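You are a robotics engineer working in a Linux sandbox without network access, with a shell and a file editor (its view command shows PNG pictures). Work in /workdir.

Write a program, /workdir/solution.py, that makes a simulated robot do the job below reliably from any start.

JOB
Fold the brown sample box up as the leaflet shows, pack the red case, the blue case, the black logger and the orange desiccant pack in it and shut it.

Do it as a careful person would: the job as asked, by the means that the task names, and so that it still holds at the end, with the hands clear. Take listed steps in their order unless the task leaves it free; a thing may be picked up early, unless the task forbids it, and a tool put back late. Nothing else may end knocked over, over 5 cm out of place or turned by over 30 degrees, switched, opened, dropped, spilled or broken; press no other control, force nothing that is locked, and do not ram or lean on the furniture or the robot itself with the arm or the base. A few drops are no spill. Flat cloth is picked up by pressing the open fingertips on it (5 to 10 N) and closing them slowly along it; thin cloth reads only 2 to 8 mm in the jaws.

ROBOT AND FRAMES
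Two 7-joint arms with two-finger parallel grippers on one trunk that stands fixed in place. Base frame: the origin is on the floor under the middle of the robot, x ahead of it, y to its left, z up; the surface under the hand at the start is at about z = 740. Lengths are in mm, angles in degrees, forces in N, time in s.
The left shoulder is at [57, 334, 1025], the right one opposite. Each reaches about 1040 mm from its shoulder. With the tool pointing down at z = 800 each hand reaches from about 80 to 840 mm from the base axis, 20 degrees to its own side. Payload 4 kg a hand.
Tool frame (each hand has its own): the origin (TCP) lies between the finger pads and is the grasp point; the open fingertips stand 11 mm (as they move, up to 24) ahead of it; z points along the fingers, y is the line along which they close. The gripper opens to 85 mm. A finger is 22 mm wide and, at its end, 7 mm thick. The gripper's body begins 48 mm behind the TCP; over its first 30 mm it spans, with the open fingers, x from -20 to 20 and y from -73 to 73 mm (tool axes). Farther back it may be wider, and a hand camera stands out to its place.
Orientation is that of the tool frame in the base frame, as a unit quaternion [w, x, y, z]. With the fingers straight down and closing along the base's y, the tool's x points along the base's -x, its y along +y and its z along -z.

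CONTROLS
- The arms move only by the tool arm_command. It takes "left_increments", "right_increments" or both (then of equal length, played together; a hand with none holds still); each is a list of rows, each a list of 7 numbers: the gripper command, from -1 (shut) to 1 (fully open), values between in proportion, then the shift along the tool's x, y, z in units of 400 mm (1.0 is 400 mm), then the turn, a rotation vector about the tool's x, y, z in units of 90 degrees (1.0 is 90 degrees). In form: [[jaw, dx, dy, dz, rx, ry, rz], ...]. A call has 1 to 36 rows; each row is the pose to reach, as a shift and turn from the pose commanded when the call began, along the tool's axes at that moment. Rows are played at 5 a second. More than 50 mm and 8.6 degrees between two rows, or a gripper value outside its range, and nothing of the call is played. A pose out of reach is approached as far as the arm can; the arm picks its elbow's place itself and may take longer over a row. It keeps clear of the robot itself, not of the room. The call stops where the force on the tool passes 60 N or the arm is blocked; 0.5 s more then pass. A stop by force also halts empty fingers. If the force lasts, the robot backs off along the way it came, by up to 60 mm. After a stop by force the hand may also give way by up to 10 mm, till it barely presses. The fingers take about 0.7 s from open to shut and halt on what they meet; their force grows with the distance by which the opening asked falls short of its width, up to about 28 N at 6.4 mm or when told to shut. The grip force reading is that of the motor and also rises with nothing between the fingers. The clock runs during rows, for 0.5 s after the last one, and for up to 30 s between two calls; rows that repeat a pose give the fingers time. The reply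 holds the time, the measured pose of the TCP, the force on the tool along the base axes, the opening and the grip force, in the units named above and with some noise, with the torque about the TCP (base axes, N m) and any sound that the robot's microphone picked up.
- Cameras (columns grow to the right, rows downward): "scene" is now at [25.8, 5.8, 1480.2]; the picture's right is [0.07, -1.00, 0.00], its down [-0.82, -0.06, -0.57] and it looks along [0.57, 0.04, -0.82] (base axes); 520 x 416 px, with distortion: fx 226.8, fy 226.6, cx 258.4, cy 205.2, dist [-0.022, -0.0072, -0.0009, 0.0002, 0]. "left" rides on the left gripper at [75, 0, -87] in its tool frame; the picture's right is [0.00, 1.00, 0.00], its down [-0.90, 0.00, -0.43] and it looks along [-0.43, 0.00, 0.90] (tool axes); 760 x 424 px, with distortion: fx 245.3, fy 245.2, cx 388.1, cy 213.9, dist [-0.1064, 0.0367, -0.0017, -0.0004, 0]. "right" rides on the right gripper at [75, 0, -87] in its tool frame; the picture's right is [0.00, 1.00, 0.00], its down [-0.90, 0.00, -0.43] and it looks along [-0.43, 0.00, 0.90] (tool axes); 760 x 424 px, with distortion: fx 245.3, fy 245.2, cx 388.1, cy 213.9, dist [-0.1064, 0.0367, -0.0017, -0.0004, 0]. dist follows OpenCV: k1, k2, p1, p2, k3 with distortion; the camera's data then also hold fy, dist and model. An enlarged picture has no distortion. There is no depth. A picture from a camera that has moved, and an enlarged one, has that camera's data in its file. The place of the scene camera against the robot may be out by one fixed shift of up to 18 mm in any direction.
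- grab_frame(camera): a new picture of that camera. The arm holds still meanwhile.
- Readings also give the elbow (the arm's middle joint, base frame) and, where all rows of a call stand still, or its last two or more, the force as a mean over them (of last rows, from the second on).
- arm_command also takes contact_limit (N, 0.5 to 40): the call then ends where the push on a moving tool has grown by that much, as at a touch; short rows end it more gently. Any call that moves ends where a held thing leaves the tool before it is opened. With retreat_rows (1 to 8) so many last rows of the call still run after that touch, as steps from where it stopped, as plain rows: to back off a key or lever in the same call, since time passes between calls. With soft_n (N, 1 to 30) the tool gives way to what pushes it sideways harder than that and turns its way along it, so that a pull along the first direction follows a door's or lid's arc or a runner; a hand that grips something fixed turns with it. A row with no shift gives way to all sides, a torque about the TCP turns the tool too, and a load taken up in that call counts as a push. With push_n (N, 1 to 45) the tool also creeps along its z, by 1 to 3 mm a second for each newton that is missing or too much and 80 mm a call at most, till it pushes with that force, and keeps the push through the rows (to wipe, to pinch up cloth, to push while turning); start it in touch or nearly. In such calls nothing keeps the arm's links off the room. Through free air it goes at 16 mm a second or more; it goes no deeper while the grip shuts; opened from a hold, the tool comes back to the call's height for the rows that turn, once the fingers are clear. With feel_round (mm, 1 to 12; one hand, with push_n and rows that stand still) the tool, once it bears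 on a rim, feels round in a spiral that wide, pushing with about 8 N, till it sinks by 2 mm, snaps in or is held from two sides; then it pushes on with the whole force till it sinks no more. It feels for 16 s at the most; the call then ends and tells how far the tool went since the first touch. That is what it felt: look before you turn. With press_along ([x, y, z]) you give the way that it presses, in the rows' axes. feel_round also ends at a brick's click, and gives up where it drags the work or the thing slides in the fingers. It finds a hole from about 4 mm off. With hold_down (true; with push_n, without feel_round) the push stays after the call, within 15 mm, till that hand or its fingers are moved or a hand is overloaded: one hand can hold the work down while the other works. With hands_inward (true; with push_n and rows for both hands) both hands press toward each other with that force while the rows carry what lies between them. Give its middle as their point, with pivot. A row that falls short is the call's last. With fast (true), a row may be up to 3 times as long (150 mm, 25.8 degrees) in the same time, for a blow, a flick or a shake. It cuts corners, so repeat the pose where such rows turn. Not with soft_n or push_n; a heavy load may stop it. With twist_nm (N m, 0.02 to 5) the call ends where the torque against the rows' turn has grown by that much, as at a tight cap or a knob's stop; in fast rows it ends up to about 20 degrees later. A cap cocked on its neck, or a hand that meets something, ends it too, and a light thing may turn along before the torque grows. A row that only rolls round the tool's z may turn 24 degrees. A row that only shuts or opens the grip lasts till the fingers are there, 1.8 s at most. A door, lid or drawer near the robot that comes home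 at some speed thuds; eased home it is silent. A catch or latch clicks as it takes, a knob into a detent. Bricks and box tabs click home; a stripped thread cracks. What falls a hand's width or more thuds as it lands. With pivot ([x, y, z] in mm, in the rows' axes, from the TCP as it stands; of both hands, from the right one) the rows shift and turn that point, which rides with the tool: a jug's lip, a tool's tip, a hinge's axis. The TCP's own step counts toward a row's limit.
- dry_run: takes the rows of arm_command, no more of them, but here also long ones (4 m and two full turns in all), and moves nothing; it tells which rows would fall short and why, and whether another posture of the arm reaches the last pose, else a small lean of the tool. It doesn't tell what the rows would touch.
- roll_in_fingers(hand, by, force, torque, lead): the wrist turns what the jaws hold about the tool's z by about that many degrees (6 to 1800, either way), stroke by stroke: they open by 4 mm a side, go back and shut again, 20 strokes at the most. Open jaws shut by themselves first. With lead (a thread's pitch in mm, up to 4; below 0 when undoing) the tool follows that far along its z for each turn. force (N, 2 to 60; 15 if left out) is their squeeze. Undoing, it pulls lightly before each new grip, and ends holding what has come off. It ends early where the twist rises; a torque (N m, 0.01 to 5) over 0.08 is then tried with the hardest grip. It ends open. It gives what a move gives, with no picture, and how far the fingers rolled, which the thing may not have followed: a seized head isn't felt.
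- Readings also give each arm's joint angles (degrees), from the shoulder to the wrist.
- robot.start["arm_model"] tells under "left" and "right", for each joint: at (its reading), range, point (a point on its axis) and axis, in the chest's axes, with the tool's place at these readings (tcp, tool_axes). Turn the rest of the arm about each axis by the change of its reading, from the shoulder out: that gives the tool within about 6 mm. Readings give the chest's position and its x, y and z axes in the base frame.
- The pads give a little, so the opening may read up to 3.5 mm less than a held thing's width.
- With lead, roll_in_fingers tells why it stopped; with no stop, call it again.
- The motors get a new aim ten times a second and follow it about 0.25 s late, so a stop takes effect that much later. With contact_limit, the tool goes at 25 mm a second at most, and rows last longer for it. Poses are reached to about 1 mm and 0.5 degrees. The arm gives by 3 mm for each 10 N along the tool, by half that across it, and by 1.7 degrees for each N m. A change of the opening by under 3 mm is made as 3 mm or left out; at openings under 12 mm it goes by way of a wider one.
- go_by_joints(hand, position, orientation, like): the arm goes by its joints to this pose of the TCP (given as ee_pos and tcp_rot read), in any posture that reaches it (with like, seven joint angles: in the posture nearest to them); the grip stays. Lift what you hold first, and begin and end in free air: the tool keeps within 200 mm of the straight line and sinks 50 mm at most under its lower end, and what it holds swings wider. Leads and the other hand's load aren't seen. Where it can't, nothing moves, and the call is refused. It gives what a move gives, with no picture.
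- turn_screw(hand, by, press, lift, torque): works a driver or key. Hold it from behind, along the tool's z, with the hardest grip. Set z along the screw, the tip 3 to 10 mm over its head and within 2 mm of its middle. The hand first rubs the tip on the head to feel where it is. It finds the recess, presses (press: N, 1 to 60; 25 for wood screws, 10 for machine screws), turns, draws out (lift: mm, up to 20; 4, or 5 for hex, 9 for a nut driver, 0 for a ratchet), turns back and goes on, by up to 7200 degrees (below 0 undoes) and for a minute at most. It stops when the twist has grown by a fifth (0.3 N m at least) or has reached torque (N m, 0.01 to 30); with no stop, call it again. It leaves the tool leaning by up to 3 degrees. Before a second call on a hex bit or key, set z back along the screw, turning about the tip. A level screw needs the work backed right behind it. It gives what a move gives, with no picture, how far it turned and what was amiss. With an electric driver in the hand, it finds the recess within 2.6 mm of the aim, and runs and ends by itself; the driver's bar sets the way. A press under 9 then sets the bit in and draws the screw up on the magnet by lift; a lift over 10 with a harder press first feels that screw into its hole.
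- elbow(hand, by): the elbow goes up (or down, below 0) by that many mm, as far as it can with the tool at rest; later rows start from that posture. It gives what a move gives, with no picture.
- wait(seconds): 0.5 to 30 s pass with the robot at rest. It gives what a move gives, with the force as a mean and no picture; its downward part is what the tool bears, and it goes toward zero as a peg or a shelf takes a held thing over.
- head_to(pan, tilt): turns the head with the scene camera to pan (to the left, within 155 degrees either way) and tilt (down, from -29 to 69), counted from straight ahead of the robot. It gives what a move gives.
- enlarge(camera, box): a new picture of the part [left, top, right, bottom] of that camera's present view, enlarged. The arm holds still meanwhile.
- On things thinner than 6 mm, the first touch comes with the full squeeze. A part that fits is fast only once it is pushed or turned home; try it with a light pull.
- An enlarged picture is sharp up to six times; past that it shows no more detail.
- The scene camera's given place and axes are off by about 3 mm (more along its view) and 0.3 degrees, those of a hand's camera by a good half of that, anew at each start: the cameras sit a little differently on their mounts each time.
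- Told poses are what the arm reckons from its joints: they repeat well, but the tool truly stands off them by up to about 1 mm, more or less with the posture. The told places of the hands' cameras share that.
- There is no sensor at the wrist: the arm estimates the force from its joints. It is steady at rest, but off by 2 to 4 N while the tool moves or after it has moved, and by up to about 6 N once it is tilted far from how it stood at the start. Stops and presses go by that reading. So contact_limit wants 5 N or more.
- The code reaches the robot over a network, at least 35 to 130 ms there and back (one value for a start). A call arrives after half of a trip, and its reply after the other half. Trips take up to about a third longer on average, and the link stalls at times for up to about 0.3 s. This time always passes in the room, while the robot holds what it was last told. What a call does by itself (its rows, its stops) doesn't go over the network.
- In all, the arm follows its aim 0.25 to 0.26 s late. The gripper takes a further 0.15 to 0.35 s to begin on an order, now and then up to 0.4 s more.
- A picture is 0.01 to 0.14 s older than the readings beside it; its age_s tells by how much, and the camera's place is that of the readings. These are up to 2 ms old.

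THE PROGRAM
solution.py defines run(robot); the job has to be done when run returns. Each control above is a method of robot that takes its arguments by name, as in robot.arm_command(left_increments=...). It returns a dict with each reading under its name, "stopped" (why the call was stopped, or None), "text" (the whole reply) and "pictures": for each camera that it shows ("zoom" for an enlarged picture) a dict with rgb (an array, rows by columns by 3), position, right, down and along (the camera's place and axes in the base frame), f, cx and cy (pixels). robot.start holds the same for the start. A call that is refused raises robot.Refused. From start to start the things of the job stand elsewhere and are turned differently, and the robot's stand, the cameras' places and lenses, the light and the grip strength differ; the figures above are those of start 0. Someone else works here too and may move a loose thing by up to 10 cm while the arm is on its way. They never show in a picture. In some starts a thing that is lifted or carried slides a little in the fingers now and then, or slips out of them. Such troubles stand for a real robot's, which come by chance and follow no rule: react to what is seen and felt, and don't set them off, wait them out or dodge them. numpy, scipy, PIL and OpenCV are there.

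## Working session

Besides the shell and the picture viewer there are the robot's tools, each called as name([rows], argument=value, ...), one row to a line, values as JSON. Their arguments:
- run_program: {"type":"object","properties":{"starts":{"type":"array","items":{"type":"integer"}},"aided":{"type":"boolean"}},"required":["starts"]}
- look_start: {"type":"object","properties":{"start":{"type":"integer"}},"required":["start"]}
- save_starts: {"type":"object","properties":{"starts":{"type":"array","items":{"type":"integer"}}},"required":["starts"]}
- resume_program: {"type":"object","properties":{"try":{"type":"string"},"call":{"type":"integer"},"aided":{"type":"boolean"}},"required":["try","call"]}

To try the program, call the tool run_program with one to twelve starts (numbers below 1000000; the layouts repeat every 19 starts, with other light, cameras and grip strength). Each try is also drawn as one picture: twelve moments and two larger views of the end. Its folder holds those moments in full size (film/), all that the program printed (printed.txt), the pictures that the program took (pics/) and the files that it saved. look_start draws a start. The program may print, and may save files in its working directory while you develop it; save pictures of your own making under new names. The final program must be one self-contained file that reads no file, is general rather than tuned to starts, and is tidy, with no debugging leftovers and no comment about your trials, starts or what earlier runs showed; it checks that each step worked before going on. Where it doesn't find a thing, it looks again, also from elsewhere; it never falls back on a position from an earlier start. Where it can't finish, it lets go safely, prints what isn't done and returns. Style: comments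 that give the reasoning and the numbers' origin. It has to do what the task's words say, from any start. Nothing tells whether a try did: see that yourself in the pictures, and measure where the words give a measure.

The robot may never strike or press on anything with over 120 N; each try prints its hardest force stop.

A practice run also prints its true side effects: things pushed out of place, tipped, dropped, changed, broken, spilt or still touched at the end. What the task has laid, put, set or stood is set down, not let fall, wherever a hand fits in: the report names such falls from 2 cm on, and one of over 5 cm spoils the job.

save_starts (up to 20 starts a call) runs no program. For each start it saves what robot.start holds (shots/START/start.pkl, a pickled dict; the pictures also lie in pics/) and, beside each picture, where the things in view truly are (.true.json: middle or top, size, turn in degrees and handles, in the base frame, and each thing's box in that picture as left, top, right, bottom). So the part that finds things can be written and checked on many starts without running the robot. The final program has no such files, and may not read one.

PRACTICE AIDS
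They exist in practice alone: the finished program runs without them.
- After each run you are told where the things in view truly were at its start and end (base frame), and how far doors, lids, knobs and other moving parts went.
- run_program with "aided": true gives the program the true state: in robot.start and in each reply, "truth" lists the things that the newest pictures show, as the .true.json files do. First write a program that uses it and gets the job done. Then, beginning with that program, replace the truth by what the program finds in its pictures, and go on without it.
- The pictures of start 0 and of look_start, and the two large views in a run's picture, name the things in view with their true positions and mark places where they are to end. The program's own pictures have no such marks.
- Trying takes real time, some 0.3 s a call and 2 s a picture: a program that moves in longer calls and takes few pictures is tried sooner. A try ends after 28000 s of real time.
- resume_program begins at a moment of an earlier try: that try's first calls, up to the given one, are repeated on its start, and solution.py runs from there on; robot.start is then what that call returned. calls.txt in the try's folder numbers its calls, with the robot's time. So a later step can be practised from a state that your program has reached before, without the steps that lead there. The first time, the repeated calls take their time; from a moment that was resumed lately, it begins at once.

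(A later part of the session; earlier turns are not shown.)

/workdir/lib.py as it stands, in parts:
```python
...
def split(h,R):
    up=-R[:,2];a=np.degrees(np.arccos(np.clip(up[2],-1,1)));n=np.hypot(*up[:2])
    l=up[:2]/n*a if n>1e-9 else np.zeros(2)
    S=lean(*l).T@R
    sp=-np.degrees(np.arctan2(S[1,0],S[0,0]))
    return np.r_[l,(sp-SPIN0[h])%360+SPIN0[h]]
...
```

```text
truly, at the start (base frame, mm): brown sample box middle [533.0, -80.0, 741.0], turned 157.0 degrees; red case middle [508.0, 195.0, 755.0], turned -79.0 degrees; brown sample box inside top [532.0, -81.0, 743.0], turned 157.0 degrees; blue case middle [579.0, 205.0, 755.0], turned -86.0 degrees; black logger middle [650.0, 215.0, 754.0], turned -80.0 degrees; orange desiccant pack middle [721.0, 226.0, 755.0], turned -84.0 degrees; brown sample box right back ear middle [385.0, -131.0, 741.0], turned to 0.0 degrees (shut 90.0, open 0.0); brown sample box back wall middle [491.0, -177.0, 741.0], turned to -0.0 degrees (shut 90.0, open 0.0); brown sample box right side middle [426.0, -34.0, 741.0], turned to 0.0 degrees (shut 90.0, open 0.0); brown sample box right lid wing middle [353.0, -231.0, 741.0], turned to 0.0 degrees (shut 90.0, open 0.0); brown sample box lid middle [452.0, -270.0, 741.0], turned to -0.0 degrees (shut 90.0, open 0.0); brown sample box right front ear middle [469.0, 64.0, 741.0], turned to -0.0 degrees (shut 90.0, open 0.0); brown sample box front wall middle [574.0, 17.0, 741.0], turned to -0.0 degrees (shut 90.0, open 0.0); brown sample box left back ear middle [598.0, -222.0, 741.0], turned to 0.0 degrees (shut 90.0, open 0.0); brown sample box left side middle [639.0, -125.0, 741.0], turned to 0.0 degrees (shut 90.0, open 0.0); brown sample box wall top middle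 [585.0, 43.0, 741.0], turned to -0.0 degrees (shut 90.0, open 0.0)
truly, at the end (base frame, mm): brown sample box middle [467.0, -88.0, 741.0], turned 179.0 degrees; brown sample box wall top middle [468.0, -10.0, 789.0], turned to 92.5 degrees (shut 90.0, open 0.0); brown sample box back wall middle [465.0, -171.0, 766.0], turned to 87.4 degrees (shut 90.0, open 0.0); brown sample box front wall middle [468.0, -7.0, 766.0], turned to 89.4 degrees (shut 90.0, open 0.0); brown sample box lid flap middle [468.0, -18.0, 771.0], turned to 87.3 degrees (shut 90.0, open 0.0); brown sample box inner wall middle [468.0, -14.0, 766.0], turned to 86.6 degrees (shut 90.0, open 0.0); brown sample box right front ear middle [405.0, -9.0, 766.0], turned to 89.6 degrees (shut 90.0, open 0.0); goods board middle [614.0, 210.0, 743.0], turned -82.0 degrees; brown sample box lid middle [466.0, -96.0, 790.0], turned to 92.3 degrees (shut 90.0, open 0.0); brown sample box left lid wing middle [552.0, -94.0, 772.0], turned to 94.6 degrees (shut 90.0, open 0.0); brown sample box right lid wing middle [382.0, -91.0, 772.0], turned to 96.9 degrees (shut 90.0, open 0.0); brown sample box left side middle [558.0, -90.0, 766.0], turned to 89.5 degrees (shut 90.0, open 0.0); brown sample box right side middle [375.0, -87.0, 766.0], turned to 89.5 degrees (shut 90.0, open 0.0); manifold y valve middle [682.0, 479.0, 785.0], turned 90.0 degrees; leaflet middle [845.0, -112.0, 873.0], turned -80.0 degrees
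truly, parts that move: brown sample box right back ear turns from 90 (shut) to 0 (open) degrees: 0 at the start, -66.5 to 143.1 on the way, 89.4 at the end; brown sample box back wall turns from 90 (shut) to 0 (open) degrees: -0 at the start, -2 to 90.5 on the way, 87.4 at the end; brown sample box right side turns from 90 (shut) to 0 (open) degrees: 0 at the start, 0 to 157.1 on the way, 89.5 at the end; brown sample box right lid wing turns from 90 (shut) to 0 (open) degrees: 0 at the start, 0 to 162.3 on the way, 96.9 at the end; brown sample box lid turns from 90 (shut) to 0 (open) degrees: -0 at the start, -0.2 to 92.3 on the way, 92.3 at the end; brown sample box right front ear turns from 90 (shut) to 0 (open) degrees: -0 at the start, -66.6 to 144.8 on the way, 89.6 at the end; brown sample box front wall turns from 90 (shut) to 0 (open) degrees: -0 at the start, -0.2 to 90.6 on the way, 89.4 at the end; brown sample box left back ear turns from 90 (shut) to 0 (open) degrees: 0 at the start, -21.2 to 146.8 on the way, 89.4 at the end
The box is folded, packed and shut.

start 1925: the program ran to its end; ended at 942 s after 517 calls; force stops 0; side effects: none; picture: runs/086_start1925/film.png
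truly, at the start (base frame, mm): brown sample box middle [362.0, -241.0, 741.0], turned -164.0 degrees; red case middle [687.0, 35.0, 755.0], turned 85.0 degrees; brown sample box inside top [363.0, -243.0, 743.0], turned -164.0 degrees; blue case middle [616.0, 44.0, 755.0], turned 78.0 degrees; black logger middle [544.0, 54.0, 754.0], turned 84.0 degrees; orange desiccant pack middle [473.0, 63.0, 755.0], turned 80.0 degrees; leaflet middle [655.0, -294.0, 873.0], turned -89.0 degrees; brown sample box left lid wing middle [522.0, -412.0, 741.0], turned to 0.0 degrees (shut 90.0, open 0.0); brown sample box left back ear middle [503.0, -309.0, 741.0], turned to 0.0 degrees (shut 90.0, open 0.0); goods board middle [580.0, 49.0, 743.0], turned 82.0 degrees; brown sample box lid middle [420.0, -439.0, 741.0], turned to 0.0 degrees (shut 90.0, open 0.0); brown sample box back wall middle [392.0, -342.0, 741.0], turned to -0.0 degrees (shut 90.0, open 0.0); brown sample box lid flap middle [447.0, -531.0, 741.0], turned to 0.0 degrees (shut 90.0, open 0.0); brown sample box left side middle [473.0, -208.0, 741.0], turned to 0.0 degrees (shut 90.0, open 0.0); manifold y valve middle [532.0, 329.0, 785.0], turned 90.0 degrees; manifold y valve middle [632.0, 329.0, 785.0], turned 90.0 degrees
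truly, at the end (base frame, mm): brown sample box middle [369.0, -167.0, 741.0], turned 180.0 degrees; brown sample box wall top middle [369.0, -88.0, 789.0], turned to 91.8 degrees (shut 90.0, open 0.0); brown sample box back wall middle [369.0, -250.0, 766.0], turned to 87.4 degrees (shut 90.0, open 0.0); brown sample box front wall middle [369.0, -85.0, 766.0], turned to 89.4 degrees (shut 90.0, open 0.0); brown sample box inner wall middle [369.0, -92.0, 766.0], turned to 87.5 degrees (shut 90.0, open 0.0); brown sample box lid flap middle [369.0, -97.0, 769.0], turned to 86.5 degrees (shut 90.0, open 0.0); brown sample box right back ear middle [304.0, -245.0, 766.0], turned to 89.4 degrees (shut 90.0, open 0.0); brown sample box right front ear middle [307.0, -88.0, 766.0], turned to 89.6 degrees (shut 90.0, open 0.0); brown sample box lid middle [369.0, -174.0, 789.0], turned to 93.0 degrees (shut 90.0, open 0.0); goods board middle [580.0, 49.0, 743.0], turned 82.0 degrees; brown sample box left lid wing middle [454.0, -171.0, 770.0], turned to 94.6 degrees (shut 90.0, open 0.0); brown sample box right lid wing middle [283.0, -171.0, 770.0], turned to 93.6 degrees (shut 90.0, open 0.0); brown sample box left side middle [461.0, -167.0, 766.0], turned to 89.5 degrees (shut 90.0, open 0.0); brown sample box right side middle [277.0, -167.0, 766.0], turned to 89.6 degrees (shut 90.0, open 0.0); leaflet middle [655.0, -294.0, 873.0], turned -89.0 degrees; manifold y valve middle [532.0, 329.0, 785.0], turned 90.0 degrees
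truly, parts that move: brown sample box left lid wing turns from 90 (shut) to 0 (open) degrees: 0 at the start, 0 to 160.4 on the way, 94.6 at the end; brown sample box left back ear turns from 90 (shut) to 0 (open) degrees: 0 at the start, -46.8 to 145.8 on the way, 89.4 at the end; brown sample box lid turns from 90 (shut) to 0 (open) degrees: 0 at the start, -0.4 to 93 on the way, 93 at the end; brown sample box back wall turns from 90 (shut) to 0 (open) degrees: -0 at the start, -1.2 to 90.5 on the way, 87.4 at the end; brown sample box lid flap turns from 90 (shut) to 0 (open) degrees: 0 at the start, -1.9 to 99.6 on the way, 86.5 at the end; brown sample box left side turns from 90 (shut) to 0 (open) degrees: 0 at the start, 0 to 151.4 on the way, 89.5 at the end; brown sample box right lid wing turns from 90 (shut) to 0 (open) degrees: 0 at the start, 0 to 158.5 on the way, 93.6 at the end; brown sample box right back ear turns from 90 (shut) to 0 (open) degrees: 0 at the start, -55.9 to 144.1 on the way, 89.4 at the end
The box is folded, packed and shut.

start 1927: the program ran to its end; ended at 953 s after 521 calls; force stops 0; side effects: none; picture: runs/086_start1927/film.png
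truly, at the start (base frame, mm): brown sample box middle [491.0, -186.0, 741.0], turned -177.0 degrees; red case middle [558.0, 140.0, 755.0], turned -67.0 degrees; brown sample box inside top [491.0, -188.0, 743.0], turned -177.0 degrees; blue case middle [626.0, 164.0, 755.0], turned -74.0 degrees; black logger middle [693.0, 189.0, 754.0], turned -68.0 degrees; orange desiccant pack middle [761.0, 213.0, 755.0], turned -72.0 degrees; brown sample box back wall middle [497.0, -292.0, 741.0], turned to -0.0 degrees (shut 90.0, open 0.0); brown sample box right side middle [375.0, -193.0, 741.0], turned to 0.0 degrees (shut 90.0, open 0.0); brown sample box left side middle [606.0, -180.0, 741.0], turned to 0.0 degrees (shut 90.0, open 0.0); brown sample box right back ear middle [381.0, -298.0, 741.0], turned to 0.0 degrees (shut 90.0, open 0.0); brown sample box left back ear middle [612.0, -285.0, 741.0], turned to 0.0 degrees (shut 90.0, open 0.0); brown sample box front wall middle [485.0, -80.0, 741.0], turned to -0.0 degrees (shut 90.0, open 0.0); brown sample box lid middle [502.0, -392.0, 741.0], turned to 0.0 degrees (shut 90.0, open 0.0); brown sample box wall top middle [483.0, -53.0, 741.0], turned to -0.0 degrees (shut 90.0, open 0.0); manifold y valve middle [632.0, 429.0, 785.0], turned 90.0 degrees; goods board middle [660.0, 177.0, 743.0], turned -70.0 degrees
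truly, at the end (base frame, mm): brown sample box middle [428.0, -139.0, 741.0], turned 179.0 degrees; brown sample box wall top middle [429.0, -61.0, 789.0], turned to 92.4 degrees (shut 90.0, open 0.0); brown sample box back wall middle [427.0, -222.0, 766.0], turned to 87.4 degrees (shut 90.0, open 0.0); brown sample box front wall middle [430.0, -57.0, 766.0], turned to 89.4 degrees (shut 90.0, open 0.0); brown sample box right back ear middle [363.0, -217.0, 766.0], turned to 89.4 degrees (shut 90.0, open 0.0); brown sample box inner wall middle [429.0, -65.0, 766.0], turned to 86.8 degrees (shut 90.0, open 0.0); brown sample box lid flap middle [429.0, -69.0, 768.0], turned to 86.3 degrees (shut 90.0, open 0.0); brown sample box right front ear middle [367.0, -60.0, 766.0], turned to 89.6 degrees (shut 90.0, open 0.0); brown sample box lid middle [428.0, -146.0, 788.0], turned to 93.4 degrees (shut 90.0, open 0.0); brown sample box left lid wing middle [514.0, -145.0, 770.0], turned to 93.5 degrees (shut 90.0, open 0.0); brown sample box right lid wing middle [343.0, -142.0, 770.0], turned to 95.1 degrees (shut 90.0, open 0.0); brown sample box left side middle [520.0, -140.0, 766.0], turned to 89.5 degrees (shut 90.0, open 0.0); brown sample box right side middle [337.0, -138.0, 766.0], turned to 89.5 degrees (shut 90.0, open 0.0); goods board middle [660.0, 177.0, 743.0], turned -70.0 degrees; manifold y valve middle [632.0, 429.0, 785.0], turned 90.0 degrees; leaflet middle [791.0, -184.0, 873.0], turned -78.0 degrees
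truly, parts that move: brown sample box back wall turns from 90 (shut) to 0 (open) degrees: -0 at the start, -2 to 90.5 on the way, 87.4 at the end; brown sample box right side turns from 90 (shut) to 0 (open) degrees: 0 at the start, 0 to 152.4 on the way, 89.5 at the end; brown sample box left side turns from 90 (shut) to 0 (open) degrees: 0 at the start, 0 to 145.8 on the way, 89.5 at the end; brown sample box right back ear turns from 90 (shut) to 0 (open) degrees: 0 at the start, -50.5 to 142.1 on the way, 89.4 at the end; brown sample box left back ear turns from 90 (shut) to 0 (open) degrees: 0 at the start, -26.8 to 145.8 on the way, 89.4 at the end; brown sample box front wall turns from 90 (shut) to 0 (open) degrees: -0 at the start, -0.2 to 90.7 on the way, 89.4 at the end; brown sample box lid turns from 90 (shut) to 0 (open) degrees: 0 at the start, -0.2 to 93.4 on the way, 93.4 at the end; brown sample box wall top turns from 90 (shut) to 0 (open) degrees: -0 at the start, -3.3 to 95.1 on the way, 92.4 at the end
The box is folded, packed and shut.

start 1928: the program ran to its end; ended at 1122 s after 648 calls; force stops 0; side effects: none; picture: runs/086_start1928/film.png
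truly, at the start (base frame, mm): brown sample box middle [458.0, -215.0, 741.0], turned 169.0 degrees; red case middle [601.0, 157.0, 755.0], turned -106.0 degrees; brown sample box inside top [458.0, -217.0, 743.0], turned 169.0 degrees; blue case middle [669.0, 133.0, 755.0], turned -113.0 degrees; black logger middle [737.0, 109.0, 754.0], turned -107.0 degrees; orange desiccant pack middle [805.0, 85.0, 755.0], turned -111.0 degrees; manifold y valve middle [632.0, 379.0, 785.0], turned 90.0 degrees; brown sample box right side middle [345.0, -194.0, 741.0], turned to 0.0 degrees (shut 90.0, open 0.0); goods board middle [703.0, 121.0, 743.0], turned -109.0 degrees; brown sample box front wall middle [478.0, -111.0, 741.0], turned to -0.0 degrees (shut 90.0, open 0.0); brown sample box right front ear middle [365.0, -88.0, 741.0], turned to -0.0 degrees (shut 90.0, open 0.0); brown sample box back wall middle [439.0, -319.0, 741.0], turned to -0.0 degrees (shut 90.0, open 0.0); brown sample box right back ear middle [325.0, -297.0, 741.0], turned to 0.0 degrees (shut 90.0, open 0.0); brown sample box wall top middle [483.0, -84.0, 741.0], turned to -0.0 degrees (shut 90.0, open 0.0); manifold y valve middle [732.0, 379.0, 785.0], turned 90.0 degrees; manifold y valve middle [632.0, 451.0, 785.0], turned 90.0 degrees
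truly, at the end (base frame, mm): brown sample box middle [416.0, -155.0, 741.0], turned -178.0 degrees; brown sample box wall top middle [413.0, -76.0, 789.0], turned to 91.7 degrees (shut 90.0, open 0.0); brown sample box back wall middle [420.0, -237.0, 766.0], turned to 87.5 degrees (shut 90.0, open 0.0); brown sample box front wall middle [413.0, -73.0, 766.0], turned to 89.4 degrees (shut 90.0, open 0.0); brown sample box inner wall middle [413.0, -80.0, 766.0], turned to 87.5 degrees (shut 90.0, open 0.0); brown sample box lid flap middle [413.0, -85.0, 766.0], turned to 85.6 degrees (shut 90.0, open 0.0); brown sample box right front ear middle [351.0, -79.0, 766.0], turned to 89.6 degrees (shut 90.0, open 0.0); brown sample box lid middle [417.0, -162.0, 787.0], turned to 94.0 degrees (shut 90.0, open 0.0); brown sample box left lid wing middle [502.0, -156.0, 769.0], turned to 94.7 degrees (shut 90.0, open 0.0); brown sample box right lid wing middle [331.0, -163.0, 769.0], turned to 95.4 degrees (shut 90.0, open 0.0); brown sample box left side middle [508.0, -151.0, 766.0], turned to 89.5 degrees (shut 90.0, open 0.0); brown sample box right side middle [325.0, -159.0, 766.0], turned to 89.5 degrees (shut 90.0, open 0.0); goods board middle [703.0, 121.0, 743.0], turned -109.0 degrees; manifold y valve middle [632.0, 379.0, 785.0], turned 90.0 degrees; leaflet middle [779.0, -219.0, 873.0], turned -82.0 degrees
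truly, parts that move: brown sample box right side turns from 90 (shut) to 0 (open) degrees: 0 at the start, 0 to 154.4 on the way, 89.5 at the end; brown sample box front wall turns from 90 (shut) to 0 (open) degrees: -0 at the start, -0.2 to 90.6 on the way, 89.4 at the end; brown sample box right front ear turns from 90 (shut) to 0 (open) degrees: -0 at the start, -57.7 to 145.8 on the way, 89.6 at the end; brown sample box back wall turns from 90 (shut) to 0 (open) degrees: -0 at the start, -1.4 to 90.5 on the way, 87.5 at the end; brown sample box right back ear turns from 90 (shut) to 0 (open) degrees: 0 at the start, -57.7 to 142 on the way, 89.4 at the end; brown sample box wall top turns from 90 (shut) to 0 (open) degrees: -0 at the start, -3.2 to 94.9 on the way, 91.7 at the end; brown sample box inner wall turns from 90 (shut) to 0 (open) degrees: 0 at the start, 0 to 125.1 on the way, 87.5 at the end; brown sample box left side turns from 90 (shut) to 0 (open) degrees: 0 at the start, 0 to 148.6 on the way, 89.5 at the end
packing the black logger: the black logger slipped out of the fingers
Could not pack the goods: the black logger is not to be seen.
The box is folded, packed and shut.
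```

```bash
cd /workdir; cmp solution.py final_086.py && echo same; ls runs | tail -15; ls runs/086_start1928 runs/086_start1928/pics | head -120; cat runs/086_start1928/printed.txt
```

```text
same
085_start1905
085_start1907
085_start1915
086_start1916
086_start1917
086_start1918
086_start1919
086_start1920
086_start1921
086_start1922
086_start1923
086_start1924
086_start1925
086_start1927
086_start1928
runs/086_start1928:
calls.txt
film
film.png
pics
printed.txt
solution.py

runs/086_start1928/pics:
000_left.json
000_left.png
000_right.json
000_right.png
000_scene.json
000_scene.png
006_scene.json
006_scene.png
007_zoom.json
007_zoom.png
015_left.json
015_left.png
016_right.json
016_right.png
023_left.json
023_left.png
024_right.json
024_right.png
028_zoom.json
028_zoom.png
029_left.json
029_left.png
030_right.json
030_right.png
040_zoom.json
040_zoom.png
041_left.json
041_left.png
042_right.json
042_right.png
046_zoom.json
046_zoom.png
047_left.json
047_left.png
048_right.json
048_right.png
059_zoom.json
059_zoom.png
060_left.json
060_left.png
061_right.json
061_right.png
066_zoom.json
066_zoom.png
067_left.json
067_left.png
068_right.json
068_right.png
078_zoom.json
078_zoom.png
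079_left.json
079_left.png
080_right.json
080_right.png
084_zoom.json
084_zoom.png
085_right.json
085_right.png
088_zoom.json
088_zoom.png
089_right.json
089_right.png
106_zoom.json
106_zoom.png
107_left.json
107_left.png
108_right.json
108_right.png
117_zoom.json
117_zoom.png
118_left.json
118_left.png
119_right.json
119_right.png
127_zoom.json
127_zoom.png
128_left.json
128_left.png
132_zoom.json
132_zoom.png
133_left.json
133_left.png
148_zoom.json
148_zoom.png
149_left.json
149_left.png
150_right.json
150_right.png
159_zoom.json
159_zoom.png
160_left.json
160_left.png
161_right.json
161_right.png
169_zoom.json
169_zoom.png
170_left.json
170_left.png
171_right.json
171_right.png
180_zoom.json
180_zoom.png
181_left.json
181_left.png
182_right.json
182_right.png
189_zoom.json
189_zoom.png
190_right.json
190_right.png
193_zoom.json
packing the black logger: the black logger slipped out of the fingers
Could not pack the goods: the black logger is not to be seen.
The box is folded, packed and shut.
```

View /workdir/runs/086_start1928/film.png

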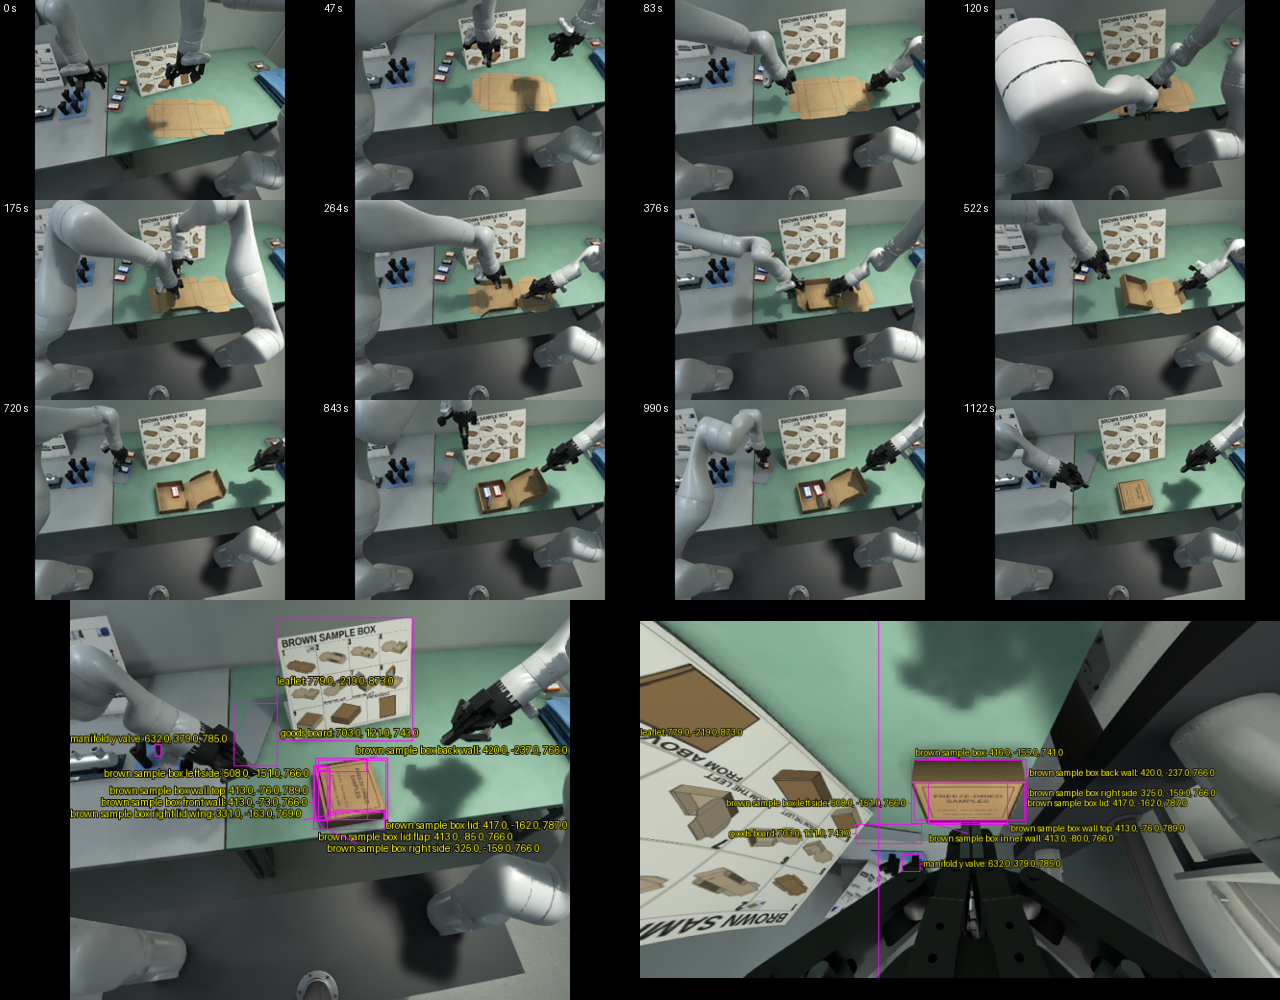

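```bash
cd /workdir; ls runs/086_start1928/pics | grep png | tail -75 | tr '\n' ' '; echo; tail -150 runs/086_start1928/calls.txt | cut -c1-170
```

```text
408_left.png 409_right.png 418_zoom.png 419_left.png 420_right.png 422_zoom.png 424_zoom.png 426_zoom.png 428_zoom.png 432_left.png 437_zoom.png 449_left.png 453_left.png 460_zoom.png 471_left.png 476_left.png 489_left.png 494_zoom.png 503_zoom.png 504_left.png 505_right.png 509_left.png 511_zoom.png 512_zoom.png 513_zoom.png 514_zoom.png 515_zoom.png 516_zoom.png 517_zoom.png 520_left.png 523_left.png 526_left.png 530_left.png 534_left.png 539_zoom.png 540_left.png 541_right.png 544_left.png 547_left.png 550_left.png 552_zoom.png 553_zoom.png 554_zoom.png 555_zoom.png 556_zoom.png 557_zoom.png 558_zoom.png 561_left.png 564_left.png 573_left.png 576_left.png 584_left.png 590_zoom.png 602_left.png 605_left.png 619_left.png 625_zoom.png 636_left.png 640_left.png 645_zoom.png 657_left.png 661_left.png 664_left.png 667_left.png 669_zoom.png 670_left.png 679_zoom.png 680_left.png 681_right.png 684_zoom.png 685_left.png 686_right.png 701_zoom.png 702_left.png 703_right.png 
499 862.5 s arm_command
500 862.6 s grab_frame
501 866.5 s arm_command
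502 866.5 s enlarge
503 866.8 s enlarge
504 867.1 s enlarge
505 867.4 s enlarge
506 867.6 s enlarge
507 867.9 s enlarge
508 868.2 s enlarge
509 869.8 s arm_command
510 873.6 s arm_command
511 873.7 s grab_frame
512 877.6 s arm_command
513 879.6 s arm_command
514 879.6 s grab_frame
515 884.3 s arm_command
516 887.0 s arm_command
517 892.2 s arm_command
518 893.0 s arm_command
519 893.9 s arm_command
520 898.1 s arm_command
521 899.4 s arm_command
522 899.5 s grab_frame
523 902.2 s arm_command
524 903.5 s arm_command
525 903.6 s grab_frame
526 909.8 s arm_command
527 915.1 s arm_command
528 918.3 s arm_command
529 919.3 s arm_command
530 920.2 s arm_command
531 922.6 s arm_command
532 927.8 s arm_command
533 927.8 s grab_frame
534 929.9 s arm_command
535 930.6 s arm_command
536 932.6 s arm_command
537 934.3 s arm_command
538 935.6 s arm_command
539 935.7 s enlarge
540 937.6 s arm_command
541 938.4 s arm_command
542 939.2 s arm_command
543 940.1 s arm_command
544 943.6 s arm_command
545 945.2 s arm_command
546 946.1 s arm_command
547 947.1 s arm_command
548 949.6 s arm_command
549 951.0 s arm_command
550 951.1 s grab_frame
551 956.1 s arm_command
552 958.9 s arm_command
553 959.0 s grab_frame
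554 963.1 s arm_command
555 963.9 s arm_command
556 964.6 s arm_command
557 966.8 s arm_command
558 968.4 s arm_command
559 969.9 s arm_command
560 972.1 s arm_command
561 974.6 s arm_command
562 976.2 s arm_command
563 977.2 s arm_command
564 978.3 s arm_command
565 980.2 s arm_command
566 983.8 s arm_command
567 983.8 s grab_frame
568 986.4 s arm_command
569 988.5 s arm_command
570 990.3 s arm_command
571 991.6 s arm_command
572 991.7 s enlarge
573 995.2 s arm_command
574 998.2 s arm_command
575 999.0 s arm_command
576 999.9 s arm_command
577 1003.7 s arm_command
578 1005.2 s arm_command
579 1006.2 s arm_command
580 1007.3 s arm_command
581 1009.0 s arm_command
582 1012.0 s arm_command
583 1012.1 s grab_frame
584 1013.6 s arm_command
585 1016.7 s arm_command
586 1017.5 s arm_command
587 1017.5 s grab_frame
588 1019.7 s arm_command
589 1021.9 s arm_command
590 1023.4 s arm_command
591 1024.6 s arm_command
592 1024.7 s enlarge
593 1025.6 s arm_command
594 1026.4 s arm_command
595 1027.1 s arm_command
596 1028.1 s arm_command
597 1031.5 s arm_command
598 1033.1 s arm_command
599 1034.0 s arm_command
600 1035.8 s arm_command
601 1037.5 s arm_command
602 1038.9 s arm_command
603 1039.6 s arm_command
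604 1039.7 s grab_frame
605 1041.5 s arm_command
606 1042.8 s arm_command
607 1042.9 s grab_frame
608 1045.0 s arm_command
609 1046.7 s arm_command
610 1046.8 s grab_frame
611 1049.0 s arm_command
612 1050.4 s arm_command
613 1050.4 s grab_frame
614 1054.8 s arm_command
615 1054.8 s enlarge
616 1054.9 s grab_frame
617 1057.2 s arm_command
618 1057.9 s arm_command
619 1060.6 s arm_command
620 1067.2 s arm_command
621 1075.8 s wait
622 1078.3 s arm_command
623 1080.3 s arm_command
624 1081.2 s arm_command
625 1081.3 s enlarge
626 1081.4 s grab_frame
627 1081.5 s grab_frame
628 1085.8 s arm_command
629 1089.0 s arm_command
630 1089.0 s enlarge
631 1089.1 s grab_frame
632 1089.2 s grab_frame
633 1091.3 s arm_command
634 1095.3 s arm_command
635 1096.2 s arm_command
636 1099.2 s arm_command
637 1100.8 s arm_command
638 1104.1 s arm_command
639 1105.9 s arm_command
640 1114.4 s wait
641 1116.2 s arm_command
642 1117.1 s arm_command
643 1119.1 s arm_command
644 1119.8 s arm_command
645 1122.2 s arm_command
646 1122.3 s enlarge
647 1122.3 s grab_frame
648 1122.4 s grab_frame
```

```bash
cd /workdir; cat src/g_pack.py; cat src/h_run.py
```

```text
class Packer(Folder):
    """Packing, with the left hand: the goods lie on its side."""

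    # Middles of the patches of table in which a thing is looked for.
    PATCHES = [(x, y) for y in (160, -140, -440) for x in (430, 710)]

    def __init__(self, robot):
        super().__init__(robot)
        self.seen = {}              # name: Thing, where each of the goods was last known to be
        self.slots = {}             # name: (u, v) of its place in the box, in the order of packing
        self.carried = None         # (name, size between the jaws)

    def in_box_frame(self, name, points=(0, 0, 0)):
        """(u, v) of points given in a thing's own frame, whose x runs along its length."""
        return carry(inv(self.box.frame()) @ flat_frame(*self.seen[name][:3]), points)[..., :2]

    def floor_at(self, x, y):
        u, v, _ = carry(inv(self.box.frame()), (x, y, 0))
        if abs(u) < 92 and abs(v) < 82:
            return TABLE_Z + CARD
        return BOARD_Z if self.room_at(x, y) == 0 else TABLE_Z

    def locate(self, name, near):
        """Searches the table, from `near` outward: with the scene camera, then with the left hand's."""
        patches = [near] + sorted(self.PATCHES, key=lambda p: norm(np.subtract(p, near)))
        self.arms.rise('left', 150)
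        self.go('left', frame(CLEAR['left'], lean(0, 0, 180)))
        for middle in patches:
            found = find_thing(self.zoom([(*middle, BOARD_Z)], 215), name, middle, 205, self.floor_at(*middle))
            if found:
                return found
        for middle in patches[:5]:
            self.hover(*middle, 90, 310)        # over the leaflet, which is 270 mm high
            search = self.view('left'), name, middle, 205, self.floor_at(*middle)
            found = find_thing(*search) or find_fallen(*search)
            if found:
                return found
        raise Failed(f'the {name} is not to be seen')

    def sight(self, name):
        """Finds a thing afresh, with the left hand's camera right over it.

        Where glare blinds that camera, two searches from farther off that agree will do.
        """
        searched = False
        for _ in range(5):
            x, y, yaw, width, _ = self.seen[name]
            self.hover(x, y, yaw, jaws=width + 14)
            search = self.view('left'), name, (x, y), 130, self.floor_at(x, y)
            near = find_thing(*search) or find_fallen(*search)
            self.seen[name] = near or self.locate(name, (x, y))
            moved = norm(np.subtract(self.seen[name][:2], (x, y)))
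            if near and moved < 25:
                return
            if searched and moved < 6:
                return self.hover(*self.seen[name][:3])
            searched = not near
        raise Failed(f'the {name} cannot be made out')

    def spin_for(self, x, y, yaw, camera=60):
        """The spin that closes the jaws across `yaw`, with the camera about so many degrees left of
        the arm's line: there it is clear of the leaflet, and joint 7 is clear of its ends."""
        dx, dy = (x, y) - SHOULDER['left'][:2]
        middle = min(215, 180 + camera + np.degrees(np.arctan2(dy, dx)))
        return middle + wrap(yaw - middle, 180)

    def corner(self, pose):
        """Where the left hand turns on its way to a pose, so as to pass in front of the leaflet."""
        right, left = sorted((self.arms.aim['left'], pose), key=lambda m: m[1, 3])
        x, y, z = left[:3, 3]
        return frame((min(x, right[0, 3]) if y > right[1, 3] + 70 else x, y, max(z, right[2, 3])), left[:3, :3])

    def hover(self, x, y, yaw, height=150, jaws=None):
        """The left hand goes over a place, or as near to it as it reaches at that height."""
        away = np.array([x, y]) - SHOULDER['left'][:2]
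        limit = np.sqrt(695 ** 2 - (height + 25) ** 2)
        x, y = SHOULDER['left'][:2] + away * np.clip(norm(away), 260, limit) / norm(away)
        pose = frame((x, y, TABLE_Z + height), lean(0, 0, self.spin_for(x, y, yaw)))
        self.arms.rise('left', height)
        self.go('left', raised(self.corner(pose), height), jaws)
        self.go('left', pose)

    def take(self, name, axes, size):
        """Grips a thing across its side of this size, with the fingertips 3 mm over the board."""
        x, y = self.seen[name][:2]
        jaws = min(85, size + (10 if self.floor_at(x, y) == TABLE_Z + CARD else 14))
        z = max(self.floor_at(x, y) + 3, TABLE_Z + 7) + 11 * abs(axes[2, 0])
        pose = frame((x, y, z), axes) @ frame((0, 0, -tip_ahead(size)))
        above = frame((0, 0, self.seen[name].height + 11)) @ pose
        self.go('left', above, jaws, 85)
        if self.arms.move('left', pose, 4, contact_limit=8):
            self.arms.move('left', above)
            raise Failed(f'the fingers landed on something by the {name}')
        # 12 mm short gives the full squeeze; shut on nothing, the tips would swing down on the board.
        self.arms.grip('left', size - 12)
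        if abs(self.arms.opening('left') - size + 1) > 5:
            self.arms.grip('left', jaws)
            raise Failed(f'the jaws missed the {name}')
        self.carried = name, size

    def follow(self, name):
        """A thing that the left hand has moved is next looked for under that hand."""
        x, y = self.arms.pose('left')[:2, 3]
        self.seen[name] = self.seen[name]._replace(x=x, y=y)

    def bear(self, path):
        """Carries what the left hand holds along a path; stops at once if it slips out."""
        name, size = self.carried
        for pose in path:
            rows = self.arms.rows('left', swing('left', self.arms.aim['left'], pose), 25)
            stopped = self.arms.play({'left': rows})
            self.follow(name)
            if 'left the tool' in str(stopped) or self.arms.opening('left') < size - 7:
                self.carried = None
                raise Failed(f'the {name} slipped out of the fingers')
            if stopped:
                raise Failed(f'the hand with the {name} was stopped: {stopped}')

    def lower(self, depth):
        """Goes down until the carried thing meets something; tells the fingertips' height then."""
        self.arms.move('left', frame((0, 0, -depth)) @ self.arms.aim['left'], 2, contact_limit=5)
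        return carry(self.arms.pose('left'), (0, 0, tip_ahead(self.carried[1])))[2]

    def release(self):
        self.arms.grip('left', min(85, self.carried[1] + 8))
        self.carried = None
        self.arms.rise('left', 90)

    def bring_near(self, name, excess):
        """A thing out of the upright hand's reach is first moved along the table with a leaning one."""
        x, y, yaw, width, _ = self.seen[name]
        away = np.array([x, y]) - SHOULDER['left'][:2]
        # The wrist can lean only about the jaws' line, so they take the sides that face across the arm.
        ways = [np.array([cos(a), sin(a)]) for a in (yaw, yaw + 90)]
        k = int(abs(ways[1] @ away) > abs(ways[0] @ away))
        way = -ways[k] * excess * norm(away) / (ways[k] @ away)
        tilt = np.clip(np.degrees(np.arcsin(min(1, norm(way) / WRIST))), 12, 35)
        axes = lean(*way / norm(way) * tilt, self.spin_for(x, y, yaw + 90 * k, camera=0))
        self.take(name, axes, GOODS[name][0] if k else width)
        lifted = frame((0, 0, 14)) @ self.arms.aim['left']
        self.bear([lifted, frame((*way, 0)) @ lifted])
        self.lower(26)
        self.release()

    def drag(self, name, way):
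        """Slides a thing by (u, v) under one fingertip, where the walls leave the jaws no room."""
        start = self.in_box_frame(name) + 4 * way / norm(way)
        self.go('left', self.tip((*start, 62), lean(0, 0, 270)), 0, 90)
        if self.arms.move('left', self.tip((*start, 8), lean(0, 0, 270)), 2, contact_limit=6):
            pressed = frame((0, 0, -4)) @ self.arms.aim['left']        # about 10 N
            self.arms.move('left', [pressed, frame(self.box.frame()[:3, :2] @ way) @ pressed], 3)
            self.follow(name)
        self.arms.rise('left', 90)

    def put_in(self, name):
        thing, (u, v) = self.seen[name], self.slots[name]
        self.take(name, lean(0, 0, self.spin_for(*thing[:3])), thing.width)
        # Fingertips 68 mm up carry a thing just over the 52 mm walls.
        at, axes = (0, 0, tip_ahead(thing.width)), lean(0, 0, 180)
        self.bear([raised(self.arms.aim['left'], 68 + at[2])])
        self.look([])
        self.bear([self.corner(self.tip((u, v, 68), axes, at)), self.tip((u, v, 68), axes, at)])
        # If it has slid in the fingers, it may come down on its neighbour: try farther from that.
        for shift in (0, 4, 8):
            over = self.tip((u + np.sign(u) * shift, v, 32), axes, at)
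            self.bear([raised(self.arms.aim['left'], 32 + at[2]), over])
            if self.lower(34) < TABLE_Z + CARD + 15:
                return self.release()
        raise Failed(f'the {name} does not go down into its place')

    def corners(self, name):
        length, width = GOODS[name][0], self.seen[name].width
        return self.in_box_frame(name, [(*c, 0) for c in rect(-length / 2, length / 2, -width / 2, width / 2)])

    def is_inside(self, name):
        """Whether it lies in the box, clear of where the wings and the flap come down."""
        u, v = self.corners(name).T
        return np.abs(u).max() < 80 and v.min() > -68 and v.max() < 62

    def is_packed(self, name):
        """Looks whether it lies in its own place, so that it leaves room for the others."""
        self.sight(name)
        off = np.abs(self.corners(name) - self.slots[name])
        return self.is_inside(name) and (off < (GOODS[name][0] / 2 + 6, 27)).all()

    def pack(self, name):
        """The next move that brings a thing toward its place, wherever it has come to lie."""
        middle, tray = self.in_box_frame(name), np.array([92, 82])
        fingers = self.in_box_frame(name, [(0, side * (self.seen[name].width / 2 + 12), 0) for side in (-1, 1)])
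        reach = norm(self.seen[name][:2] - SHOULDER['left'][:2])
        outside = middle - middle.clip(-tray, tray)
        if not outside.any() and norm(self.slots[name] - middle) > 12:
            self.drag(name, self.slots[name] - middle)
        elif outside.any() and (np.abs(fingers) < tray + 20).all(1).any():
            self.drag(name, outside * 35 / norm(outside))
        elif outside.any() and not 255 < reach < 700:
            self.bring_near(name, reach - np.clip(reach, 290, 680))
        else:
            self.put_in(name)

    def let_go(self):
        if self.carried:
            self.lower(80)
            self.release()
        super().let_go()

    def plan(self):
        """Finds the goods and gives each its turn and its place in the box."""
        near = self.PATCHES[0]
        for name in GOODS:
            self.seen[name] = self.locate(name, near)
            near = self.seen[name][:2]
        # Nearest first and back row first, so that none is carried over another.  But one that is
        # too near for the arm waits until there is room to move it out.
        too_near = {name: norm(thing[:2] - SHOULDER['left'][:2]) < 265 for name, thing in self.seen.items()}
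        for name in sorted(GOODS, key=lambda name: (too_near[name], self.seen[name].x)):
            column = GOODS[name][3]
            self.slots[name] = np.array([column, ROWS[any(u == column for u, _ in self.slots.values())]])

    def pack_all(self):
        if not self.slots:
            self.plan()
        for name in [*self.slots] * 2:          # the second round finds any that a later one has pushed aside
            self.until(f'packing the {name}', lambda: self.is_packed(name), lambda: self.pack(name),
                       tries=9, will_do=lambda: self.is_inside(name))


def steps(job):
    """The job in the leaflet's order: each step's name, method and arguments."""
    return [
        ('find the blank', job.survey),
        ('slide the blank into reach', job.slide, FIRST_WORK),
        ('fold the near side up', job.fold_side, -1),
        ('make room for the far side', job.slide, TRAY_WORK),
        ('fold the far side up', job.fold_side, 1),
        ('fold the far back ear in', job.fold_ear, 1, -1),
        ('fold the near back ear in', job.fold_ear, -1, -1),
        ('fold the far front ear in', job.fold_ear, 1, 1),
        ('fold the near front ear in', job.fold_ear, -1, 1),
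        ('raise the front wall', job.raise_front),
        ('roll the inner wall in and lock it', job.lock_front),
        ('slide the tray into reach', job.slide, LID_WORK),
        ('raise the back wall', job.raise_back),
        ("fold the lid's flap", job.fold_flap),
        ("fold the lid's far wing", job.fold_wing, 1),
        ("fold the lid's near wing", job.fold_wing, -1),
        ('let the lid up', job.release_lid),
        ('pack the goods', job.pack_all),
        ('shut the lid', job.shut),
    ]


def attempt(job, name, method, *arguments):
    """Does one step, a second time if need be; tells whether it is done."""
    for again in (False, True):
        try:
            if again:
                job.recover()
            method(*arguments)
            return True
        except Failed as trouble:
            print(f'Could not {name}: {trouble}.')
    return False


def run(robot):
    job = Packer(robot)
    todo = steps(job)
    while todo and attempt(job, *todo[0]):
        todo.pop(0)
    if not todo:
        print('The box is folded, packed and shut.')
        return
    try:
        job.let_go()
    except Failed as trouble:
        print(f'Could not lift the hands clear: {trouble}.')
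    print('Not done: ' + '; '.join(name for name, *_ in todo) + '.')
```

```bash
cd /workdir; cat src/c_goods.py
```

```text
# ---------------------------------------------------------------- the goods
# Length, width, height, and the u of the column that each gets in the box.  With the two rows,
# that leaves 16 mm for a finger between them, and 11 mm or more for the lid's wings and flap.
GOODS = {
    'red case': (74, 42, 19, 37),
    'blue case': (74, 42, 19, 37),
    'black logger': (68, 34, 17, -41),
    'orange pack': (60, 40, 18, -41),
}
ROWS = (-31, 27)
BOARD_Z = TABLE_Z + 6
Thing = namedtuple('Thing', 'x y yaw width height')       # width and height as it lies


def has_colour(name, rim, label):
    """Tells the goods apart by the (red, yellow) log ratios of their rims and labels.

    The rims lie about (0.85, -0.05), (0.6, 0.5), (-0.07, -0.5) and (0.2, -0.1), in the order
    below; glare bleaches them by more than half toward white, at (0.15, -0.15).
    """
    red, yellow = rim
    if name == 'red case':
        return (red > .45) & (yellow < .12)
    if name == 'orange pack':
        return (red > .25) & (yellow > .14)
    if name == 'blue case':
        return (red < .12) & (yellow < -.25)
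    return (np.hypot(red - .17, yellow + .1) < .17) & (np.hypot(label[0] - .16, label[1]) < .11)


def find_label(view, name, middle, span, cell, yaws, floor):
    """The best (contrast, x, y, yaw) of a thing's label within `span` mm of `middle`.

    Every one of the goods has a pale label 7 mm in from its ends and 5.7 mm in from its
    sides.  The picture is laid flat at the height of that label, turned to each yaw, and
    the step in lightness is measured across all four borders.
    """
    length, width, height, _ = GOODS[name]
    half = length / 2 - 7, width / 2 - 5.7
    steps = np.arange(-round((span + length / 2) / cell), round((span + length / 2) / cell) + 1) * cell
    plane = np.stack(np.meshgrid(steps, steps, [0], indexing='ij'), -1)[:, :, 0]
    near = np.hypot(plane[..., 0], plane[..., 1]) <= span
    best = (0, 0, 0, 0)
    for yaw in yaws:
        points = carry(flat_frame(*middle, yaw, floor + height), plane)
        pixels = view.project(points)[0]
        images = view.sample(np.dstack([view.light, view.red, view.yellow]), pixels)
        rims, labels = [], []
        for axis in (0, 1):
            size = [2 * round(1 / cell) + 1] * 2
            size[axis] = 2 * round(.8 * half[1 - axis] / cell) + 1
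            band = cv2.blur(images, tuple(size))
            for sign in (-1, 1):
                rims.append(np.roll(band, sign * round((half[axis] + 2) / cell), axis))
                labels.append(np.roll(band, sign * round((half[axis] - 2) / cell), axis))
        contrast = np.array(labels)[..., 0] - np.array(rims)[..., 0]
        colours = (np.moveaxis(np.mean(bands, 0)[..., 1:], 2, 0) for bands in (rims, labels))
        score = np.prod(contrast.clip(0), 0) ** .25 * near * has_colour(name, *colours)
        at = np.unravel_index(np.argmax(score), score.shape)
        best = max(best, (score[at], *points[at][:2], yaw))
    return best


def find_thing(view, name, middle, span, floor):
    """One of the goods, if it lies label up within `span` mm of `middle`; else None."""
    length, width, height, _ = GOODS[name]
    score, x, y, yaw = find_label(view, name, middle, span, 2, range(0, 180, 10), floor)
    if score < .2:
        return None
    score, x, y, yaw = find_label(view, name, (x, y), 5, .5, yaw + np.arange(-8, 9), floor)

    def lightness(inset):
        a, b = length / 2 - inset, width / 2 - inset
        ring = outline_samples(rect(-a, a, -b, b), 2)
        points = carry(flat_frame(x, y, yaw, floor + height), ring[None, :, :3] * (1, 1, 0))
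        return view.sample(view.light, view.project(points)[0])

    # A label is paler than its rim all the way round; parts of the grippers are so only in places.
    if score > .3 and np.percentile(lightness(9), 20) > np.percentile(lightness(3), 80) + .15:
        return Thing(x, y, yaw, width, height)
    return None


def find_fallen(view, name, middle, span, floor):
    """The same for a thing that may lie label down or on its side, by a blot of its colour.

    Its footprint is the part of the floor that the blot covers both at the floor's height and at
    the height of its top; that takes off the sides which the camera sees as well.
    """
    length, width, height, _ = GOODS[name]
    mask = has_colour(name, (view.red, view.yellow), (.16, 0))
    if name == 'orange pack':
        mask &= view.warmth > 1.1           # card in deep shade reaches 0.95
    if name == 'black logger':
        mask &= view.rgb[..., 1] < .6 * np.median(view.rgb[view.table, 1])      # the board is grey too
    steps = np.arange(-span - 40., span + 41)
    plane = np.stack(np.meshgrid(middle[0] + steps, middle[1] + steps, [floor]), -1)[:, :, 0]
    pixels = {z: view.project(plane + (0, 0, z))[0] for z in (0, height, width)}
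    least, best = 14, None
    for blot in cv2.findContours(np.uint8(mask), cv2.RETR_EXTERNAL, cv2.CHAIN_APPROX_SIMPLE)[0]:
        if cv2.contourArea(blot) < 150:
            continue
        blot = cv2.fillConvexPoly(np.zeros(view.shape, np.uint8), cv2.convexHull(blot), 1)
        for across, up in ((width, height), (height, width)):
            foot = plane[view.sample(blot, pixels[0]) * view.sample(blot, pixels[up]) > .5]
            if len(foot) > length * across / 2:
                (x, y), sides, angle = cv2.minAreaRect(np.float32(foot[:, :2]))
                miss = abs(max(sides) - length) + abs(min(sides) - across)
                if miss < least:
                    least, best = miss, Thing(x, y, angle + 90 * (sides[1] > sides[0]), across, up)
    return best
```

```bash
cd /workdir; cat > sheet.py <<'E'
import sys
from PIL import Image, ImageDraw
out, cols, w = sys.argv[1], int(sys.argv[2]), int(sys.argv[3])
fs = sys.argv[4:]
ims=[Image.open(f).convert('RGB') for f in fs]
h=int(w*0.6)
S=Image.new('RGB',(cols*w,((len(ims)+cols-1)//cols)*h))
d=ImageDraw.Draw(S)
for i,(f,im) in enumerate(zip(fs,ims)):
    im.thumbnail((w,h)) if im.width>w or im.height>h else None
    S.paste(im,((i%cols)*w,(i//cols)*h))
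    d.text(((i%cols)*w+3,(i//cols)*h+3),f.split('/')[-3][-4:]+' '+f.split('/')[-1],fill='yellow')
S.save(out)
E
cd runs/086_start1928/pics; P=$PWD; cd /workdir; python3 sheet.py v/a.png 4 480 $(for n in 489_left 494_zoom 503_zoom 504_left 509_left 511_zoom 520_left 523_left 526_left 530_left 534_left 539_zoom 540_left 544_left 547_left 550_left 561_left 564_left 573_left 576_left; do echo $P/$n.png; done)
```

```text
(no output)
```

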